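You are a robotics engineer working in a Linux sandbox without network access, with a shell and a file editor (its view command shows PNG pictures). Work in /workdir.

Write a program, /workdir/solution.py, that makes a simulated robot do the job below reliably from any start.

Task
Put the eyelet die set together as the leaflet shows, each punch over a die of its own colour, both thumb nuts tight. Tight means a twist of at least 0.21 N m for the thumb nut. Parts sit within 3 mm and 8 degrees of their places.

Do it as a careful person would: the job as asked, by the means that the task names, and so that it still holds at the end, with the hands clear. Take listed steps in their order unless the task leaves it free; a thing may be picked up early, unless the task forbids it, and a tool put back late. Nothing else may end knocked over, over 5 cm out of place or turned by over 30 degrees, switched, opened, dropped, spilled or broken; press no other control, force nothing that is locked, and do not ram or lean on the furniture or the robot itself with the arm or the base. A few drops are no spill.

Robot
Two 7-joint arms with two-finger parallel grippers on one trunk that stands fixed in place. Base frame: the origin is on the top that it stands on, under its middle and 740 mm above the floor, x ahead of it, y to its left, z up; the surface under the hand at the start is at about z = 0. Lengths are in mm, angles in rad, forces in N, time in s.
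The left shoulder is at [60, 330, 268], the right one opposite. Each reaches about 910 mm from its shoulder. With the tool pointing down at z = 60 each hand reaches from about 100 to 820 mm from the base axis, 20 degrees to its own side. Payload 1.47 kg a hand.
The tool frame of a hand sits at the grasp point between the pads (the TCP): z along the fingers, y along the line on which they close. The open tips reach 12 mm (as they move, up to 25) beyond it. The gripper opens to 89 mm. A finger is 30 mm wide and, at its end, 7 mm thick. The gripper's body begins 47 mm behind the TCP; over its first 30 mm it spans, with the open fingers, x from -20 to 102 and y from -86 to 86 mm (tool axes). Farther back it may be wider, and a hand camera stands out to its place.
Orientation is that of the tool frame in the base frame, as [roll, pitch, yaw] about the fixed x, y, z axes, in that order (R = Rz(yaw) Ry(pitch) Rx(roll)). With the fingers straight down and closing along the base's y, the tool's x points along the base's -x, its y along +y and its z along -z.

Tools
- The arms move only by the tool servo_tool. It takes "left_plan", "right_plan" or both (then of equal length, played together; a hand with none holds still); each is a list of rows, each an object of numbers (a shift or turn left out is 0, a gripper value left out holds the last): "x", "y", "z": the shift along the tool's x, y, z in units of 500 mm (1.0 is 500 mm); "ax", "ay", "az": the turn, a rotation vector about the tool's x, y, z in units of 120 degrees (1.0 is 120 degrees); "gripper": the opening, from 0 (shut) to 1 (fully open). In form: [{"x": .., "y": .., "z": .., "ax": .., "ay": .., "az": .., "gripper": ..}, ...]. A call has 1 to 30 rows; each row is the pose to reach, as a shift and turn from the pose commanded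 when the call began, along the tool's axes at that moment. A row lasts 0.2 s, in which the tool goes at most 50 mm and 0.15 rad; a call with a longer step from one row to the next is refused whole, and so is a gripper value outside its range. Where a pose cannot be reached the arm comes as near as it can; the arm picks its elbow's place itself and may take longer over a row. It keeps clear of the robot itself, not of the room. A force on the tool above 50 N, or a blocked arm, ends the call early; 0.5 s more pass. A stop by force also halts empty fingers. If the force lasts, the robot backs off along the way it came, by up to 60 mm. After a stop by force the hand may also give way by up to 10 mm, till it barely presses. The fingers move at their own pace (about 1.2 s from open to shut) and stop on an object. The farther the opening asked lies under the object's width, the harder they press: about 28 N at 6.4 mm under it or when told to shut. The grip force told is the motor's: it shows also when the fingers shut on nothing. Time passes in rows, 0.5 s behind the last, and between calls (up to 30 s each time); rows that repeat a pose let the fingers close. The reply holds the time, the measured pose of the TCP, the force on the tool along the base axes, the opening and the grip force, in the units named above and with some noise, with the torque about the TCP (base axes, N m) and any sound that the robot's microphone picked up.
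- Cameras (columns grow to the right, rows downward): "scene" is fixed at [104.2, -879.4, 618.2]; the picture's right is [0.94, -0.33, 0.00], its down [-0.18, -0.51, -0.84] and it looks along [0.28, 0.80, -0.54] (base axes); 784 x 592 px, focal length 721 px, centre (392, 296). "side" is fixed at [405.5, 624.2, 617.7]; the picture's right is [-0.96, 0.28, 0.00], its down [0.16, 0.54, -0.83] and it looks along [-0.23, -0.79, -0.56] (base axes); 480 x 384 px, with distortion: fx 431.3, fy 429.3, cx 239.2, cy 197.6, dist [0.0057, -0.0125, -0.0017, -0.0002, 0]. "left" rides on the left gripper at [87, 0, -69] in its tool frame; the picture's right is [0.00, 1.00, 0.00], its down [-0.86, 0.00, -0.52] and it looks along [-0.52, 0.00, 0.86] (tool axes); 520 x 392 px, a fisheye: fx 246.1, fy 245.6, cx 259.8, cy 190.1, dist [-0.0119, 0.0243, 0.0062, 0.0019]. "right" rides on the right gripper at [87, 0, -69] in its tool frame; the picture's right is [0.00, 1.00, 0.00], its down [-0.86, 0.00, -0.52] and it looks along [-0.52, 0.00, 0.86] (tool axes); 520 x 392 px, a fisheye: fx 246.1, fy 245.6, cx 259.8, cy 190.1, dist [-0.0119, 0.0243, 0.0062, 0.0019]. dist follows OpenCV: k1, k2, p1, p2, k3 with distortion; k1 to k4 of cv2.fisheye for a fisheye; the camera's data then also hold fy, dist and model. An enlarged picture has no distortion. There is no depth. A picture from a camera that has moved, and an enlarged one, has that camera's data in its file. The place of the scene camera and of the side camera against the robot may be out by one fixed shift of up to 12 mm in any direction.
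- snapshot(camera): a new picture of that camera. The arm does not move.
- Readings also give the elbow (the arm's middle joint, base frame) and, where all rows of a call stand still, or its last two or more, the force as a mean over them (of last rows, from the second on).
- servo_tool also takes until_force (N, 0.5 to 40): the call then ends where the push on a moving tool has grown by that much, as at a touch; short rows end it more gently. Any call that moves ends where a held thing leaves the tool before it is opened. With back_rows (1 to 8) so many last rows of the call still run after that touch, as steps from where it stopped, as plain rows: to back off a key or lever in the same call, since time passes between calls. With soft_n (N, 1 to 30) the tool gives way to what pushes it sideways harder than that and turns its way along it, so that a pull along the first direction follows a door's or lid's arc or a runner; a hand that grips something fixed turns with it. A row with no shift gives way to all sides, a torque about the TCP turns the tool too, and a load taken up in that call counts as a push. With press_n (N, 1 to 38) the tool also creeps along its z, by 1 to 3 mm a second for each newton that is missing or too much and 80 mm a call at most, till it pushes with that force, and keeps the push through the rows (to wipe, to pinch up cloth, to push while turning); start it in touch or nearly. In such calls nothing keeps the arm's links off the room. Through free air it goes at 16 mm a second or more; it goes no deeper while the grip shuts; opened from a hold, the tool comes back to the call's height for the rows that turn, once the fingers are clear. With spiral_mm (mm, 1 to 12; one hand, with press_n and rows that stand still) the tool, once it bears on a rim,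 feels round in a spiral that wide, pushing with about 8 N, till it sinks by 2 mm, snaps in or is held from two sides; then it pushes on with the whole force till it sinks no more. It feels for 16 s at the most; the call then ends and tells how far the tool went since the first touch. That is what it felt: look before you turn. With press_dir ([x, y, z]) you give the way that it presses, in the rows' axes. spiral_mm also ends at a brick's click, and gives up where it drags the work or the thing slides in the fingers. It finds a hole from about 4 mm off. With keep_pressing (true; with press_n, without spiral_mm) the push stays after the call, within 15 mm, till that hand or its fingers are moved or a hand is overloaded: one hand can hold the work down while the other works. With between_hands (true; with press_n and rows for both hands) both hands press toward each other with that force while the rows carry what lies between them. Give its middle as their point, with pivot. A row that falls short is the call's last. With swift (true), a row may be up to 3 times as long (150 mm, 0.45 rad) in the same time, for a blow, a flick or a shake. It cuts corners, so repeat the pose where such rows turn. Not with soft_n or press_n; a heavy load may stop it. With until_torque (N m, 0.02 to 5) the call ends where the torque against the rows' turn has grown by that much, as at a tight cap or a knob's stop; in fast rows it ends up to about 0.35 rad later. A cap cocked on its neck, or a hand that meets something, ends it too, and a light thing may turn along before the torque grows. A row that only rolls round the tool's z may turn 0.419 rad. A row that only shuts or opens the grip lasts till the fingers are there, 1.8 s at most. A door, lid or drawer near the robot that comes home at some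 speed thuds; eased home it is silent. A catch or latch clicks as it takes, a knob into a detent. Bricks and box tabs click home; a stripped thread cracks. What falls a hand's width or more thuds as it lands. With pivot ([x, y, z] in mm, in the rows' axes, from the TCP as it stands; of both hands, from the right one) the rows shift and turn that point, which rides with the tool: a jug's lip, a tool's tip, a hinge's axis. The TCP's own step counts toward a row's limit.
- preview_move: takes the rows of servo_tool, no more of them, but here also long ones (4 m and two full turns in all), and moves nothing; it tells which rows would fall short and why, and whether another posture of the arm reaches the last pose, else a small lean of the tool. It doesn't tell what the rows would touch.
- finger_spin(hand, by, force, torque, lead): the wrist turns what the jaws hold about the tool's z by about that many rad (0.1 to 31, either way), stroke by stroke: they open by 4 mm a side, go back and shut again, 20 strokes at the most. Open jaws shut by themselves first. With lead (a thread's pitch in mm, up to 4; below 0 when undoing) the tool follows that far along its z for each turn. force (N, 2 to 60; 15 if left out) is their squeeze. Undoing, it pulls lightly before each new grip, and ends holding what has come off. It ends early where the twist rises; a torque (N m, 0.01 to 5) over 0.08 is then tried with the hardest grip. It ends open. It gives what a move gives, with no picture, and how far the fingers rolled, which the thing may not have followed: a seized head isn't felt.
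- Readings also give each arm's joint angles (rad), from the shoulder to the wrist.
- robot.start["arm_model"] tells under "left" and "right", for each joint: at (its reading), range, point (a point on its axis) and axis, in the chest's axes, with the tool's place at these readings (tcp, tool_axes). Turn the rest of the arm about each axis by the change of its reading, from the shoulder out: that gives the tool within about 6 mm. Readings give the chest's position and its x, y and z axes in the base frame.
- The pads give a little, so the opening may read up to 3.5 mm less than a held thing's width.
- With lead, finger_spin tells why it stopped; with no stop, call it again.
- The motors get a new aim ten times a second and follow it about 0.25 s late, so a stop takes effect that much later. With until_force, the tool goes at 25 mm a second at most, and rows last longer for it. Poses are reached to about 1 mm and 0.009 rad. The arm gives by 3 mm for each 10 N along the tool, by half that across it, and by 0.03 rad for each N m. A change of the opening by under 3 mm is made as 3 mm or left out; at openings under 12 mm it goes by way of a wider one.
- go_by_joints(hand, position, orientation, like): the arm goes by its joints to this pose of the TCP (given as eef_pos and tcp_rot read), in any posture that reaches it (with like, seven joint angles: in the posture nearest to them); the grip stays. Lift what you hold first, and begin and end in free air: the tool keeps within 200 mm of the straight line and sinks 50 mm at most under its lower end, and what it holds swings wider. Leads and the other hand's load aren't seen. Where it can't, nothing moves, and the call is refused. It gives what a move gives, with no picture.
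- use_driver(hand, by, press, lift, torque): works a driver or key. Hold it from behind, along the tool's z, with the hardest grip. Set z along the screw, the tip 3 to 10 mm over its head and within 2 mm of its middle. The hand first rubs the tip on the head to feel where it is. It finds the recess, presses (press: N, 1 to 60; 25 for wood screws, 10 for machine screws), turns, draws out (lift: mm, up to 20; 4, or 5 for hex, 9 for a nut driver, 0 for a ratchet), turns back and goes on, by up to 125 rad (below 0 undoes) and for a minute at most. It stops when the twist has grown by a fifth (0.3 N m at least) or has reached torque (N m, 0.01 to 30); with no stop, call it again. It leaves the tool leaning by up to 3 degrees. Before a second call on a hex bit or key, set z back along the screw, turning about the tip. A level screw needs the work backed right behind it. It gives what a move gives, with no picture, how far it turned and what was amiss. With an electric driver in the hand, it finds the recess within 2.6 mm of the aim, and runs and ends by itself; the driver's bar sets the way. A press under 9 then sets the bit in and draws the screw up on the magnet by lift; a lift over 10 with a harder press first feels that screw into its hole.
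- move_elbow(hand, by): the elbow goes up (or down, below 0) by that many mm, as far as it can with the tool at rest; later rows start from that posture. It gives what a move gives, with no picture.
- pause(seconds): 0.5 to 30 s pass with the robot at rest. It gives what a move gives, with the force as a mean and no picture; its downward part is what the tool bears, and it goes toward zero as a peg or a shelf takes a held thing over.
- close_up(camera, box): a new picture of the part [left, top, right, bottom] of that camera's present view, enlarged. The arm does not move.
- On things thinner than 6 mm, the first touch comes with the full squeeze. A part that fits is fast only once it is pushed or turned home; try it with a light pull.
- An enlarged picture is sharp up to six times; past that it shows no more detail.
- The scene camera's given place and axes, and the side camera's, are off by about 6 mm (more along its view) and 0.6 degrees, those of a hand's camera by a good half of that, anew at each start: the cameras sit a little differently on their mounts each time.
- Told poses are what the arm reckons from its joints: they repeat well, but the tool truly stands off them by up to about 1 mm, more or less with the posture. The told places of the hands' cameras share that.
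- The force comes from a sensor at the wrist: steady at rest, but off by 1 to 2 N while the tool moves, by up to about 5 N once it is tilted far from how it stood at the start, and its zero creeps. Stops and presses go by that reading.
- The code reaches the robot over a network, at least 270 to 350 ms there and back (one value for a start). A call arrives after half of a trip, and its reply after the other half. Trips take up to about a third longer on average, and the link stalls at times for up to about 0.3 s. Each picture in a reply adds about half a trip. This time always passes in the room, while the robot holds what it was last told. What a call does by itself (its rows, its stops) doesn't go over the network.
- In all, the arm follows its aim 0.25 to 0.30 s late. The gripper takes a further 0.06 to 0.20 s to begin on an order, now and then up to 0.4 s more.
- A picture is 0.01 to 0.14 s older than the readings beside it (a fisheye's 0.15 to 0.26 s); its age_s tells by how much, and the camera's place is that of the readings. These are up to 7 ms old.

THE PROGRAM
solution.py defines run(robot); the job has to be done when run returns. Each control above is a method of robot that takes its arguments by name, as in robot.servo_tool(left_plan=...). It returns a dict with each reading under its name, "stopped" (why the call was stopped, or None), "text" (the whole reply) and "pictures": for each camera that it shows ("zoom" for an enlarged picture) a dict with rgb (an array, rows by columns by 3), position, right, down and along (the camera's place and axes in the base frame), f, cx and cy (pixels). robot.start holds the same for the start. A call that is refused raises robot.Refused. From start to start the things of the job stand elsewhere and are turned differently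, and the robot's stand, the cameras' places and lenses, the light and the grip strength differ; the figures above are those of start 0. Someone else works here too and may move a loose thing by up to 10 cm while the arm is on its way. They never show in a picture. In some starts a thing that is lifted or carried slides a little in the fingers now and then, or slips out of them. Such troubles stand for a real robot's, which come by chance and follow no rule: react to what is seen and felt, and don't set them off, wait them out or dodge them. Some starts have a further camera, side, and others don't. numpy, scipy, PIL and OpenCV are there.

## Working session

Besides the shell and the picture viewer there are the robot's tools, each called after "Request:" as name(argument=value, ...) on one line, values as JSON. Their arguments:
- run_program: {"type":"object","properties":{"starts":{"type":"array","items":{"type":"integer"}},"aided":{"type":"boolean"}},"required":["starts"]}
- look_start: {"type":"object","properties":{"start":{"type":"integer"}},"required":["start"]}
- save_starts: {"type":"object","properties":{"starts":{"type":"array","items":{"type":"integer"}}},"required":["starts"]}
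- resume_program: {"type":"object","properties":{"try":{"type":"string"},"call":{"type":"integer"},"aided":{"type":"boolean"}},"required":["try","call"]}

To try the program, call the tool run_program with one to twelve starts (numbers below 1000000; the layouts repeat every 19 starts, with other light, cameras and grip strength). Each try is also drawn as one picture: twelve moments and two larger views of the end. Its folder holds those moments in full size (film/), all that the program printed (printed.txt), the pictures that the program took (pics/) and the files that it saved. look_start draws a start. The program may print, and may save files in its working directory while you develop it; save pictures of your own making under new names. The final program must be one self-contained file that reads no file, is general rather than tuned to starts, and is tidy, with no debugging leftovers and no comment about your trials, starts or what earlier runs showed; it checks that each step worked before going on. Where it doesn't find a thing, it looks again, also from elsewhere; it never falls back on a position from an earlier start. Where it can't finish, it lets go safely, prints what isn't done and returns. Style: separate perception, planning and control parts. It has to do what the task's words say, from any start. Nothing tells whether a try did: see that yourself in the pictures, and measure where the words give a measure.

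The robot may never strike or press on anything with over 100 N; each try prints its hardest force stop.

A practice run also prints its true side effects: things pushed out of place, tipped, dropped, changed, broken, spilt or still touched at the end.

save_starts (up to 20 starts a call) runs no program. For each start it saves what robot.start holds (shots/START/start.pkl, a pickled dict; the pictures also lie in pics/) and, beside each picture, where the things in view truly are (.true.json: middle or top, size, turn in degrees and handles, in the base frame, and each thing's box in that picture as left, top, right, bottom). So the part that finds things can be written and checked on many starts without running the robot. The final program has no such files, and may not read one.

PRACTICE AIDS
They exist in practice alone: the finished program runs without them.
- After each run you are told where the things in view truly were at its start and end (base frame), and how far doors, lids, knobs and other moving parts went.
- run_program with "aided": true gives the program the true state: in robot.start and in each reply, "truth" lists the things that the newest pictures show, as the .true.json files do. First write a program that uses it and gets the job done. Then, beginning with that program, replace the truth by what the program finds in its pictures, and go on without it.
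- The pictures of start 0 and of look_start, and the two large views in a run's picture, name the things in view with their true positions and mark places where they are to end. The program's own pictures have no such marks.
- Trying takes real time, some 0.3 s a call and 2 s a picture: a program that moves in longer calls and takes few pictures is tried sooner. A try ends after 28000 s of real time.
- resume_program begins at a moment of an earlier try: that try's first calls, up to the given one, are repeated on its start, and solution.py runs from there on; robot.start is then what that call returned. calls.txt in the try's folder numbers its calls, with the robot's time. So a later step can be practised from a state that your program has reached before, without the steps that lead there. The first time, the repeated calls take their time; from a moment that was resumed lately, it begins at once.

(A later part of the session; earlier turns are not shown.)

```bash
cd /workdir && cat src/32_search.py src/33_find.py
```

```text
class Clues:
    """A view boiled down for searching: one map for each edge direction and one for each colour.

    The maps, in per cent, are above zero where they speak for a thing and below zero where they speak against
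    it.  Edges of known things, and all that the screens hide, say nothing.
    """

    SCALE, DIRECTIONS = 1.25, 8

    def __init__(self, view, slack, known=(), screens=()):
        self.view, self.camera, self.zoom = view, view.camera, min(1.0, self.SCALE / view.scale)
        size = tuple(np.round(view.size * self.zoom).astype(int))
        dx, dy = gradients(cv2.resize(view.image, size, interpolation=cv2.INTER_AREA), 0.8)
        doubled = dot(dx, dx) - dot(dy, dy) + 2j * dot(dx, dy)
        strength = np.sqrt(np.abs(doubled))
        noise = np.percentile(strength[::3, ::3], 40)
        crest = strength / np.maximum(cv2.dilate(strength, np.ones((3, 3))), 1e-6)
        sharp = strength - cv2.erode(strength, np.ones((7, 7)))
        edges = ramp(sharp, 1.5 * noise + 0.5, 2.5 * noise + 5) * crest ** 3
        explained = self.outlines(known, size)
        edges[explained] = 0
        coarse = grid(*(np.linspace(0, length - 1, 96) for length in view.size))
        screened = hidden(screens, view.eye, view.on_level(coarse, 5), 3.0).reshape(96, 96).T
        self.open = cv2.resize(screened.astype(np.float32), size) < 0.5
        edges = [np.float32(edges * self.open * (0.5 + 0.5 * np.cos(np.angle(doubled) - angle)) ** 5)
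                 for angle in circle_angles(self.DIRECTIONS)]
        radius = 8 * view.scale * self.zoom
        density = np.sort([cv2.GaussianBlur(edge, (0, 0), radius) for edge in edges], 0)
        self.roundness = np.sqrt(np.maximum(density[:5].mean(0) * radius, 0))
        maps = [np.maximum(self.widened(edge, slack), 0.25 * explained) - 0.35 for edge in edges]
        tones = np.moveaxis(cv2.resize(view.tones, size, interpolation=cv2.INTER_NEAREST_EXACT), -1, 0)
        maps += [rule(*tones) - 0.5 for rule in COLOURS.values()]
        self.maps = np.pad(np.int8([100 * image * self.open for image in maps]), ((0, 0), (1, 1), (1, 1)))

    def outlines(self, things, size):
        mask = np.zeros(size[::-1], np.uint8)
        for thing in things:
            edges = thing.shape.outline(apply(inverse(thing.pose), self.view.eye))
            ends = edges[:, None, :3] + edges[:, None, 3:] * [[-0.5], [0.5]]
            pixels = np.clip(self.view.pixels(apply(thing.pose, ends)) * self.zoom, -5000, 5000)
            cv2.polylines(mask, np.round(pixels).astype(np.int32), False, 1, 3)
        return mask > 0

    @staticmethod
    def widened(edge, slack):
        result = grown = edge
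        for step in range(1, slack + 2):
            grown = cv2.dilate(grown, cv2.getStructuringElement(step % 2, (3, 3)))
            result = np.maximum(result, grown * (1 - 0.6 * (step / (slack + 1)) ** 2))
        return result

    def read(self, channels, x, y, z):
        """The maps' values at points that are given in the camera's frame."""
        _, height, width = self.maps.shape
        factor = np.float32(self.view.focal * self.zoom) / np.maximum(z, 1)
        middle = ((self.view.centre + 0.5) * self.zoom + 1).astype(np.float32)
        columns = np.clip(x * factor + middle[0], 0, width - 1).astype(np.int32)
        rows = np.clip(y * factor + middle[1], 0, height - 1).astype(np.int32)
        return self.maps.ravel()[(channels * height + rows) * width + columns]

    def look_up(self, image, points):
        """An image of the maps' size read at points in the room; nan where they are not seen."""
        pixels = self.view.pixels(points)
        values = sample(np.where(self.open, image, np.nan).astype(np.float32), pixels * self.zoom)
        return np.where(self.view.shows(pixels, 8), values, np.nan)

    def colour(self, name):
        return self.maps[self.DIRECTIONS + list(COLOURS).index(name), 1:-1, 1:-1] / 100 + 0.5


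@functools.lru_cache(maxsize=None)
def templates(shape):
    """Evenly spread edges, and the length that each stands for, seen from 0, 5, 10 ... degrees."""
    count, results, weights = 44 if shape.is_round else 90, [], []
    for sight in direction(np.radians(np.arange(0, 181 if shape.is_round else 1, 5.0)), 0.0):
        edges = shape.outline(shape.middle + sight * (350 if shape.is_round else 5000))
        edges = edges[edges[:, 2] < 150]
        places, pieces = np.cross(edges[:, :3], sight), np.cross(edges[:, 3:], sight)
        lengths = np.cumsum(norm(pieces) / crowding(places, pieces))
        results.append(edges[np.searchsorted(lengths, (np.arange(count) + 0.5) / count * lengths[-1])])
        weights.append(lengths[-1] / count)
    return np.array(results), np.array(weights)


def weigh_poses(shape, turns, origins, all_clues):
    """The evidence for the shape in each of the turns at each of that turn's origins."""
    table, lengths = templates(shape)
    core = shape.core[np.linspace(0, len(shape.core) - 1, 16).astype(int)]
    core_weight = colour_weight(shape) * len(shape.core) / len(core)
    total = np.zeros(origins.shape[:2], np.float32)
    for clues in all_clues:
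        to_camera = inverse(clues.camera)
        places = apply(to_camera, origins).astype(np.float32)
        seen = np.flatnonzero(clues.view.shows(clues.view.project(places[0]), -0.6 * shape.reach))
        if not len(seen):
            continue
        frames, index = turns, np.zeros(len(turns), int)
        if shape.is_round:
            sight = unit(clues.view.eye - origins.mean((0, 1)))
            frames = frame_along(turns[:, :3, 2], sight)
            index = np.round(np.degrees(np.arccos(turns[:, :3, 2] @ sight)) / 5).astype(int)
        points, pieces = (rotate(to_camera @ frames, table[index][..., part])
                          for part in (slice(3), slice(3, 6)))
        near = places[:, seen].mean(1, keepdims=True) + points
        along = clues.view.project(near + pieces) - clues.view.project(near)
        angles = np.arctan2(along[..., 0], -along[..., 1]) / np.pi
        channels = np.round(angles * clues.DIRECTIONS).astype(np.int32) % clues.DIRECTIONS
        colour = clues.DIRECTIONS + list(COLOURS).index(shape.colour)
        channels = np.pad(channels, ((0, 0), (0, len(core))), constant_values=colour)
        points = np.hstack([points, rotate(to_camera @ frames, core)]).astype(np.float32)
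        places = places[:, seen]
        values = clues.read(channels[:, None], *(places[:, :, None, axis] + points[:, None, :, axis]
                                                 for axis in range(3)))
        total[:, seen] += (values[..., :-len(core)].sum(-1) * lengths[index, None]
                           + values[..., -len(core):].sum(-1) * core_weight)
    return total / 100


class Relief:
    """The heights of what a part may rest on, with the edges drawn back a little."""

    CORNER, SIZE = np.float32([-150, -900]), (1050, 1800)

    def __init__(self, things):
        heights = np.zeros(self.SIZE, np.float32)
        for thing in sorted(things, key=lambda thing: thing.centre[2]):
            for corners in sorted((solid.corners() for solid in thing.solids), key=lambda c: c[:, 2].max()):
                outline = cv2.convexHull(self.cells(corners)[:, ::-1].copy())
                cv2.fillConvexPoly(heights, outline, float(corners[:, 2].max()))
            for x, y, radius, floor in thing.shape.holes:
                centre = self.cells(apply(thing.pose, [x, y, 0]))[::-1].tolist()
                cv2.circle(heights, centre, round(radius), floor, -1)
        self.heights = cv2.erode(heights, np.ones((5, 5)))

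    def cells(self, points):
        cells = (points[..., :2] - self.CORNER + 0.5).astype(np.int32)
        return np.clip(cells, 0, np.array(self.SIZE, np.int32) - 1)

    def drop(self, shape, turns, spots):
        """The part's origins when, in each turn, it is let down with its middle over each spot."""
        offsets = rotate(turns, shape.skin - shape.middle)
        cells = self.cells(spots[None, :, None, :2].astype(np.float32)
                           + offsets[:, None, :, :2].astype(np.float32))
        heights = (self.heights[cells[..., 0], cells[..., 1]] - offsets[:, None, :, 2]).max(-1)
        middles = np.dstack([np.broadcast_to(spots[:, :2], heights.shape + (2,)), heights])
        return middles - rotate(turns, shape.middle[None])

    def settle(self, part):
        """The pose that the round part tips into from where it is."""
        axis = part.pose[:3, 2]
        tilts = np.radians(np.arange(181))
        turns = frame_along(direction(tilts, np.arctan2(axis[1], axis[0])), Z)
        origins = self.drop(part.shape, turns, part.centre[None])[:, 0]
        heights = (origins + rotate(turns, part.shape.middle[None])[:, 0])[:, 2]
        now = np.arccos(np.clip(axis[2], -1, 1))
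        rests = np.flatnonzero((heights == ndimage.minimum_filter1d(heights, 9)) | (np.sin(tilts) < 1e-6))
        best = rests[np.argmin(np.abs(tilts[rests] - now))]
        return shift(*origins[best]) @ turns[best]


@functools.lru_cache(maxsize=None)
def all_turns(shape):
    """Every way a round part may point, more finely for the long ones."""
    step = np.radians(15 if shape.height > 40 else 20)
    last = 90 if shape.has_equal_ends else 180
    tilts = [tilt for tilt in (0, 20, 40, 60, 78, 90, 102, 120, 150, 180) if tilt <= last]
    axes = [direction(tilt, circle_angles(max(1, round(2 * np.pi * np.sin(tilt) / step))))
            for tilt in np.radians(tilts)]
    return frame_along(np.vstack(axes), Z)


def best_poses(scores, turns, origins, count, apart):
    """The best scores and poses, each differing from the better ones in its turn or in its place."""
    scores, poses = scores.copy(), []
    for _ in range(count):
        turn_index, place = np.unravel_index(scores.argmax(), scores.shape)
        poses.append((scores.max(), shift(*origins[turn_index, place]) @ turns[turn_index]))
        alike = apart[0](turns, turns[turn_index])[:, None]
        scores[alike & (norm(origins - origins[turn_index, place]) < apart[1])] = -np.inf
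    return poses
FLAT = np.array([8, 8, 0, 0, 0, 0.08])
ROLLING = np.array([3, 3, 0, 0, 0, 0.2])
LOOSE = np.array([3, 3, 3, 0.25, 0.25, 0.25])
PLATES = (HOLDER, STRIKER, FENCE)
SCREENS = (LEAFLET, HEEL_BOARD, SHOE, *PLATES)
BACK = 460
LOOSE_PLATE = np.array([5, 5, 3, 0.03, 0.03, 0.06])


def mean_seen(values):
    """The mean over the first axis of the values that are not nan, and how many there are."""
    count = np.isfinite(values).sum(0)
    return np.nansum(values, 0) / np.maximum(count, 1), count


def showing(views, point, border=0):
    return [view for view in views if view.shows(view.pixels(point), border * view.scale)]


def solids_of(things):
    return [solid for thing in things for solid in thing.solids]


def best_fit(fits):
    return max(fits, key=lambda thing: thing.evidence, default=None)


def slide_and_flip(thing, views, freedom, occluders, slides):
    """A long and nearly symmetric thing fitted anew, also further along itself and end for end."""
    guesses = [thing.pose @ shift(x=slide) @ turn(Z, angle) for slide in slides for angle in (0, np.pi)]
    fits = [refine(Thing(thing.shape, guess), views, freedom, occluders, (3, 2, 1)) for guess in guesses]
    fits.sort(key=lambda fit: -fit.evidence)
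    return best_fit(refine(fit, views, freedom, occluders, (2, 1.5, 1, 0.7, 0.5)) for fit in fits[:3])


def best_level_fit(shape, all_clues, origins, headings, freedom, occluders):
    """The best fit of a large shape that lies level at one of the origins and headings."""
    turns = turn(Z, headings)
    origins = np.broadcast_to(origins, (len(turns),) + origins.shape)
    scores = np.vstack([weigh_poses(shape, turns[part], origins[part], all_clues)
                        for part in np.array_split(np.arange(len(turns)), 6)])
    alike = (lambda a, b: np.abs(a[:, :3, 0] @ b[:3, 0]) > 0.9, 30)
    views = [clues.view for clues in all_clues]
    return best_fit(refine(Thing(shape, guess), showing(views, guess[:3, 3], -0.8 * shape.reach) or views,
                           freedom, occluders, (5, 4, 3, 2, 1.5, 1, 0.7))
                    for _, guess in best_poses(scores, turns, origins, 3, alike))


def find_leaflets(all_clues):
    """The leaflets that stand at the back of the bench, facing the robot."""
    origins, leaflets = grid(np.arange(BACK, 660, 5.0), np.arange(-700, 800, 5.0), [0]), []
    while len(origins):
        leaflet = best_level_fit(LEAFLET, all_clues, origins, np.radians(np.arange(-6, 7, 1.5)), FLAT, ())
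        if leaflet.match < 0.45 or leaflet.evidence < 50:
            break
        leaflets.append(leaflet)
        origins = origins[np.abs(origins[:, 1] - leaflet.pose[1, 3]) > 430]
    return leaflets


def find_large(shape, all_clues, area, others):
    """The likeliest pose of a board, a plate or the shoe in the area, or None."""
    xs, ys = (np.arange(*span, 6.0) for span in area)
    spots = grid(xs, ys, [20])
    cover = mean_seen([clues.look_up(clues.colour(shape.colour), spots.reshape(len(xs), -1, 3))
                       for clues in all_clues])[0]
    width = min(np.ptp(shape.hull[:, :2], axis=0).min(), 130)
    cover = ndimage.uniform_filter(cover, max(2, round(width / 6))).ravel()
    for solid in solids_of(other for other in others if other.shape.colour == shape.colour):
        cover[solid.distance(spots) < 0.4 * width] = 0
    levels, slides, freedom = ((0, 10, 21), range(-27, 28, 9), LOOSE_PLATE) if shape in PLATES else (
        [0], [0], FLAT)
    order = np.argsort(-cover)[:2500 // len(levels)]
    spots = spots[order[cover[order] > max(0.35 * cover.max(), 0.1)]]
    if not len(spots):
        return None
    origins = np.vstack([spots * [1, 1, 0] + level * Z for level in levels])
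    best = best_level_fit(shape, all_clues, origins, circle_angles(72), freedom, solids_of(others))
    views = showing([clues.view for clues in all_clues], best.centre, -shape.reach)
    return slide_and_flip(best, views, freedom, solids_of(others), slides) if views else None


def promising_spots(all_clues, area):
    """Places where the pictures agree on edges that run all ways, as round parts have them."""
    xs, ys = (np.arange(*span, 3.0) for span in area)
    votes = np.zeros((len(xs), len(ys)))
    for height in (8, 22, 38):
        spots = grid(xs, ys, [height]).reshape(len(xs), -1, 3)
        mean, count = mean_seen([clues.look_up(clues.roundness, spots) for clues in all_clues])
        votes = np.maximum(votes, mean * count / (count + 0.3))
    peaks = np.argwhere((votes == ndimage.maximum_filter(votes, 7)) & (votes > 0.25))
    return [np.array([xs[i], ys[j], 20]) for i, j in peaks[np.argsort(-votes[tuple(peaks.T)])]]


def guesses_near(spot, all_clues, relief):
    """Round parts, each with its score, that would explain the pictures near the spot."""
    all_clues = [clues for clues in all_clues if np.isfinite(clues.look_up(clues.open, spot[None])[0])]
    around = spot + grid(*[np.arange(-14, 15, 3.5)] * 2, [0])
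    offsets = grid(*[np.arange(-30, 31, 2.5)] * 2, [0])
    alike = (lambda a, b: a[:, :3, 2] @ b[:3, 2] > 0.75, 15)
    for shape in ROUND_PARTS:
        if any((clues.look_up(clues.colour(shape.colour), around) > 0.45).any() for clues in all_clues):
            turns = all_turns(shape)
            origins = relief.drop(shape, turns, spot + offsets[norm(offsets) < shape.reach + 2])
            scores = weigh_poses(shape, turns, origins, all_clues)
            for score, guess in best_poses(scores, turns, origins, 4, alike):
                yield Thing(shape, guess, evidence=score)


def sinks_into(part, solids):
    return any(solid.distance(apply(part.pose, part.shape.core)).min() < 0 for solid in solids)


def at_rest(part, views, relief, occluders):
    """The part moved to where it would rest, unless the pictures speak against that."""
    rested = part
    for _ in range(2):
        rested = refine(Thing(part.shape, relief.settle(rested)), views, ROLLING, occluders, (1.5, 1, 0.7))
    agrees = norm(rested.centre - part.centre) < 6 and rested.pose[:3, 2] @ part.pose[:3, 2] > 0.93
    return replace(part, pose=rested.pose) if agrees else part


def find_round_parts(views, area, standing, tolerance):
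    """All that looks like a round part in the area, among the things known to stand there."""
    screens = TRUNK + solids_of(thing for thing in standing if thing.shape in SCREENS)
    all_clues = [Clues(view, 1, standing, screens) for view in views]
    relief, occluders = Relief(standing), TRUNK + solids_of(standing)
    walls = TRUNK + solids_of(thing for thing in standing if thing.shape is LEAFLET)
    guesses = [guess for spot in promising_spots(all_clues, area)
               if min(solid.distance(spot * [1, 1, 0.2]) for solid in walls) > 3
               for guess in guesses_near(spot, all_clues, relief)]
    tried, fits, parts = [], [], []
    for guess in sorted(guesses, key=lambda guess: -guess.evidence):
        rivals = [other for other in tried if norm(other.centre - guess.centre) < 14]
        repeated = any(other.shape is guess.shape and np.abs(other.pose - guess.pose).max() < 0.1
                       for other in rivals)
        if not repeated and guess.evidence > max([-25] + [other.evidence * 0.7 - 30 for other in rivals]):
            tried.append(guess)
    for guess in tried:
        near = [solid for solid in occluders if solid.distance(guess.centre) < 70]
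        seen = showing(views, guess.centre, -10) or views
        fits.append((refine(guess, seen, LOOSE, near, np.geomspace(1.8, tolerance, 5)), seen, near))
    for part, seen, near in sorted(fits, key=lambda fit: -fit[0].evidence):
        if part.evidence > 15 and not sinks_into(part, walls + solids_of(parts)):
            parts.append(at_rest(part, seen, relief, near))
    return parts
```

```bash
cd /workdir && cat src/40_kinematics.py src/41_routes.py src/50_arm.py
```

```text
# ======================================================================================
# Planning
# ======================================================================================

class Kinematics:
    """One arm's chain.  Its third joint is kept at zero, which holds the elbow up."""

    WRIST_LENGTH = 247.0
    LIMIT_MARGIN = np.array([0.1, 0.1, 0.1, 0.01, 0.1, 0.1, 0.1])

    def __init__(self, start, side):
        model = start["arm_model"][side]
        chest = pose(np.transpose(start["chest axes"]), start["chest position"])
        self.rest, self.limits = np.array(model["at"]), np.array(model["range"])
        self.points = apply(chest, model["point"])
        self.axes = unit(rotate(chest, model["axis"]))
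        self.tool = chest @ pose(np.transpose(model["tool_axes"]), model["tcp"])
        self.shoulder = self.points[0]

    def chain(self, joints):
        """The tool's poses and the joints' points and axes for rows of joint angles."""
        frames, points, axes = pose(position=np.zeros((len(joints), 3))), [], []
        for point, axis, angles in zip(self.points, self.axes, (joints - self.rest).T):
            points.append(frames[:, :3, :3] @ point + frames[:, :3, 3])
            axes.append(frames[:, :3, :3] @ axis)
            frames = frames @ shift(*point) @ turn(axis, angles) @ shift(*-point)
        return frames @ self.tool, np.stack(points, 1), np.stack(axes, 1)

    def solve(self, targets):
        """Joint angles for a stack of tool poses, and whether each pose is well within reach."""
        wrist = targets[:, :3, 3] - self.WRIST_LENGTH * targets[:, :3, 2] - self.shoulder
        joints = np.tile([0.0, -0.2, 0.0, 2.1, 0.0, 1.2, 0.0], (len(targets), 1))
        joints[:, 0] = np.arctan2(wrist[:, 1], wrist[:, 0]) * self.axes[0, 2]
        tools, _, axes = self.chain(joints)
        roll = (inverse(tools) @ targets)[:, :2, :2]
        angle = np.arctan2(roll[:, 1, 0] - roll[:, 0, 1], roll[:, 0, 0] + roll[:, 1, 1])
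        joints[:, 6] = angle * dot(axes[:, 6], tools[:, :3, 2])
        for _ in range(16):
            tools, points, axes = self.chain(joints)
            error = np.hstack([(targets - tools)[:, :3, 3] / 300,
                               rotation_vector(targets @ inverse(tools))])
            if np.abs(error).max() < 1e-4:
                break
            levers = np.cross(axes, tools[:, None, :3, 3] - points) / 300
            jacobian = np.concatenate([levers, axes], 2)
            jacobian[:, 2] = 0
            gram = np.swapaxes(jacobian, 1, 2) @ jacobian + 1e-3 * np.eye(6)
            step = (jacobian @ np.linalg.solve(gram, error[..., None]))[..., 0]
            joints += step / np.maximum(1, np.abs(step).max(1, keepdims=True) / 0.5)
        joints[:, 6] = (joints[:, 6] + np.pi) % (2 * np.pi) - np.pi
        low, high = self.limits[:, 0] + self.LIMIT_MARGIN, self.limits[:, 1] - self.LIMIT_MARGIN
        inside = ((joints > low) & (joints < high)).all(1) & (np.abs(joints[:, 0]) < 2.2)
        regular = (joints[:, 3] > 0.6) & (np.abs(joints[:, 4]) < 1.7) & (joints[:, 5] > 0.25)
        return joints, (norm(error) < 2e-3) & inside & regular
class Body:
    """Spheres that move as one, bundled so that far bundles can be skipped."""

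    RANGE = 60.0
    FLOOR_ALLOWANCE = 1.5

    def __init__(self, spheres):
        self.spheres = spheres
        labels = np.unique(np.round(spheres[:, :3] / 50), axis=0, return_inverse=True)[1].ravel()
        groups = [spheres[labels == label] for label in range(labels.max() + 1)]
        self.bundles = np.stack([np.resize(group[first:first + 12], (12, 4))
                                 for group in groups for first in range(0, len(group), 12)])
        self.centres = self.bundles[..., :3].mean(1)
        spread = norm(self.bundles[..., :3] - self.centres[:, None])
        self.extents = (spread + self.bundles[..., 3]).max(1)

    def clearance(self, frames, solids, enough=RANGE):
        """The free distance to the solids in each of the frames, counted up to what is enough."""
        centres = apply(frames, self.centres)
        least = np.full(len(frames), float(enough))
        for solid in solids:
            near = solid.distance(centres) - self.extents < least[:, None]
            frame, bundle = np.nonzero(near & (least[:, None] > 0))
            spheres = self.bundles[bundle]
            gaps = solid.distance(apply(frames[frame], spheres[..., :3])) - spheres[..., 3]
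            np.minimum.at(least, frame, gaps.min(1) + self.FLOOR_ALLOWANCE * solid.floor)
        return least


@functools.lru_cache(maxsize=None)
def hand_body(gap):
    return Body(hand_spheres(gap))


def forearm_clearance(arm, joints, solids):
    _, points, _ = arm.kinematics.chain(joints)
    spheres = np.concatenate([np.linspace(points[:, 3], points[:, 4], 6, axis=1)[:, 1:],
                              points[:, 6:] + 0.5 * (points[:, 4:5] - points[:, 6:])], 1)
    return np.min([solid.distance(spheres).min(1) for solid in solids], 0) - 50


def reachable(arm, tools, solids):
    """Joint angles for the tool poses, and whether the arm gets there with its forearm clear."""
    if not len(tools):
        return np.zeros((0, 7)), np.zeros(0, bool)
    joints, ok = arm.kinematics.solve(tools)
    return joints, ok & (forearm_clearance(arm, joints, solids) > 8)


def effort(joints, other):
    """About how many seconds it takes to go from one posture to another."""
    return norm((joints - other) * [2.0, 1.5, 0.0, 1.5, 1.0, 1.0, 1.0])


def strain(joints):
    """A cost, like seconds, for postures that are folded up, stretched out or rolled to the end."""
    folded = np.maximum(-0.9 - joints[:, 1], 0) + np.maximum(joints[:, 3] - 2.9, 0)
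    stretched = np.maximum(1.0 - joints[:, 3], 0)
    return 10 * (folded + stretched) + 3 * np.maximum(np.abs(joints[:, 6]) - 2.3, 0)


def raised(tool, height):
    return shift(z=max(0.0, height - tool[2, 3])) @ tool


@dataclass
class Route:
    postures: np.ndarray
    tools: np.ndarray
    clearance: float


def plan_route(arm, goal, body, solids, margin=12.0):
    """A clear way through joint space to the goal: straight, higher up, or by the bench's middle."""
    hub = frame_along(-Z, goal[:3, 0], (330, 0.5 * goal[1, 3], 280))
    detours = [[]] + [[raised(arm.pose, height), raised(goal, height)] for height in (170, 240, 320)]
    detours += [[raised(arm.pose, out), hub, raised(goal, back)] for out in (0, 240) for back in (0, 240)]
    ends = body.clearance(np.stack([arm.pose, goal]), solids).min()
    for detour in detours:
        joints, ok = arm.kinematics.solve(np.stack(detour + [goal]))
        if detour:
            joints[0, 6] += 2 * np.pi * np.round((arm.joints[6] - joints[0, 6]) / (2 * np.pi))
        if not ok[bool(detour):].all() or norm(arm.kinematics.chain(joints)[0][0, :3, 3]
                                               - (detour + [goal])[0][:3, 3]) > 5:
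            continue
        postures = np.vstack([arm.joints, joints])
        steps = np.vstack([np.linspace(a, b, int(np.abs(b - a).max() / 0.03) + 2)[1:]
                           for a, b in zip(postures, postures[1:])])
        tools = arm.kinematics.chain(steps)[0]
        free = body.clearance(tools, solids).min()
        if free > min(margin, ends - 2) and forearm_clearance(arm, steps, solids).min() > -5:
            tools[-1] = goal
            return Route(postures[1:], tools, free)
    return None


def camera_poses(target, distance, tilts):
    """Tool poses that show the target above the fingers, and the directions they look from."""
    sights = np.vstack([direction(tilt, circle_angles(8 if tilt else 1)) for tilt in tilts])
    sights = np.repeat(sights, 16, axis=0)
    rolls = direction(np.pi / 2, np.resize(circle_angles(16), len(sights)))
    eyes = frame_along(-sights, rolls, target + distance * sights)
    return eyes @ inverse(shift(*CAMERA[:3, 3]) @ turn(Y, -0.245)), sights


def plan_looks(arm, target, distance, count, solids, varied=False):
    """Tool poses for pictures of the target from well separated directions, in a handy order.

    Varied pictures also differ in the turn of the hand.
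    """
    tools, sights = camera_poses(target, distance, (0.0, 0.24, 0.48, 0.7))
    eyes = target + distance * sights
    usable = hand_body(FULL_GAP).clearance(tools, solids + [HEADROOM], 25) > 20
    for solid in solids:
        if not solid.floor and solid.distance(target) > 12:
            usable &= ~solid.hides(target, eyes, 8.0)
    tools, sights = tools[usable], sights[usable]
    joints, usable = reachable(arm, tools, solids)
    slant = np.arccos(sights[:, 2])
    cost = 6 * slant if count == 1 else 8 * np.maximum(slant - 0.5, 0)
    cost += strain(joints)
    chosen, posture = [], arm.joints
    while len(chosen) < count and usable.any():
        best = np.argmin(np.where(usable, cost + effort(joints, posture), np.inf))
        chosen.append(tools[best])
        posture = joints[best]
        usable &= sights @ sights[best] < np.cos(0.44)
        if varied:
            usable &= np.abs(joints[:, 6] - posture[6]) > 0.9
    return chosen
# ======================================================================================
# Control
# ======================================================================================

class Setback(Exception):
    """A step did not go as planned; the job takes a new look and tries again."""


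def between(start, end, step, step_angle):
    """Poses on the straight way from start to end, without the start."""
    change = inverse(start) @ end
    twist = np.r_[change[:3, 3], rotation_vector(change)]
    count = int(max(norm(twist[:3]) / step, norm(twist[3:]) / step_angle)) + 1
    return [start @ from_twist(twist * (index + 1) / count) for index in range(count)]


def thinned(start, tools, step, step_angle):
    """As few of the finely spaced poses as keep each step within the limits."""
    kept = [start]
    for tool, following in zip(tools, tools[1:]):
        change = inverse(kept[-1]) @ following
        if norm(change[:3, 3]) > step or norm(rotation_vector(change)) > step_angle:
            kept.append(tool)
    return kept[1:] + [tools[-1]]


class Arm:
    """One arm with its gripper and its camera."""

    STEP, STEP_ANGLE, ROWS = 45.0, 0.14, 30

    def __init__(self, robot, side):
        self.robot, self.side = robot, side
        self.kinematics = Kinematics(robot.start, side)
        outward = np.sign(self.kinematics.shoulder[1])
        self.park = frame_along(-Z, [1, outward, 0], (270, 560 * outward, 330))
        self.mount = np.eye(4)
        self.read(robot.start)

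    def read(self, reply):
        def value(name):
            return np.array(reply[f"{self.side}_{name}"], float)

        self.pose = pose(Rotation.from_euler("xyz", value("tcp_rot")).as_matrix(), value("eef_pos"))
        self.joints, self.gap = value("joint angles"), float(value("finger_gap"))
        self.force, self.moment = value("ft_force"), value("moment")
        return reply["stopped"]

    def play(self, tools, gap=None, **options):
        """One row for each pose.  Returns why the motion stopped early, or None."""
        for first in range(0, len(tools), self.ROWS):
            changes = inverse(self.pose) @ np.stack(tools[first:first + self.ROWS])
            numbers = np.hstack([changes[:, :3, 3] / 500, rotation_vector(changes) / (2 * np.pi / 3)])
            rows = [dict(zip(("x", "y", "z", "ax", "ay", "az"), row)) for row in numbers.tolist()]
            if gap is not None:
                rows[0]["gripper"] = float(np.clip(gap / 88.7, 0, 1))
            stopped = self.read(self.robot.servo_tool(**{f"{self.side}_plan": rows}, **options))
            if stopped:
                return stopped
        return None

    def move(self, *targets, step=STEP, **options):
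        """Go in straight lines through the targets."""
        stops = (self.pose,) + targets
        tools = [tool for start, end in zip(stops, targets)
                 for tool in between(start, end, step, self.STEP_ANGLE)]
        return self.play(tools, **options)

    def set_gap(self, gap):
        self.play([self.pose], gap=gap)

    def follow(self, route, gap=None):
        """Go along a planned route."""
        turning = np.abs(route.postures[-1] - self.joints)[[2, 6]] > (0.4, 1.2)
        if gap is not None and turning.any() and route.clearance > 50 and len(route.postures) == 1:
            try:
                self.read(self.robot.go_by_joints(
                    hand=self.side, position=route.tools[-1, :3, 3].tolist(),
                    orientation=Rotation.from_matrix(route.tools[-1, :3, :3]).as_euler("xyz").tolist(),
                    like=route.postures[-1].tolist()))
                return self.move(route.tools[-1], gap=gap)
            except self.robot.Refused:
                pass
        tools = list(route.tools)
        while tools:
            stops = thinned(self.pose, tools, self.STEP - 5, self.STEP_ANGLE - 0.01)[:self.ROWS - 4]
            stopped = self.move(*stops, gap=gap)
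            if stopped:
                return stopped
            tools = tools[[tool is stops[-1] for tool in tools].index(True) + 1:]
        return None

    def picture(self, target, half_width):
        """An enlarged picture of the space around the target."""
        lens = self.robot.start["pictures"][self.side]
        sight = apply(inverse(self.pose @ CAMERA), target)
        angle = np.arctan2(norm(sight[:2]), sight[2])
        middle = np.array([lens["cx"], lens["cy"]]) + lens["f"] * angle * unit(sight[:2])
        half = lens["f"] * np.arctan2(half_width, norm(sight))
        size = np.array(lens["rgb"].shape[1::-1])
        middle = np.clip(middle, half, size - half)
        reply = self.robot.close_up(camera=self.side, box=[*(middle - half), *(middle + half)])
        return reply["pictures"]["zoom"]
```

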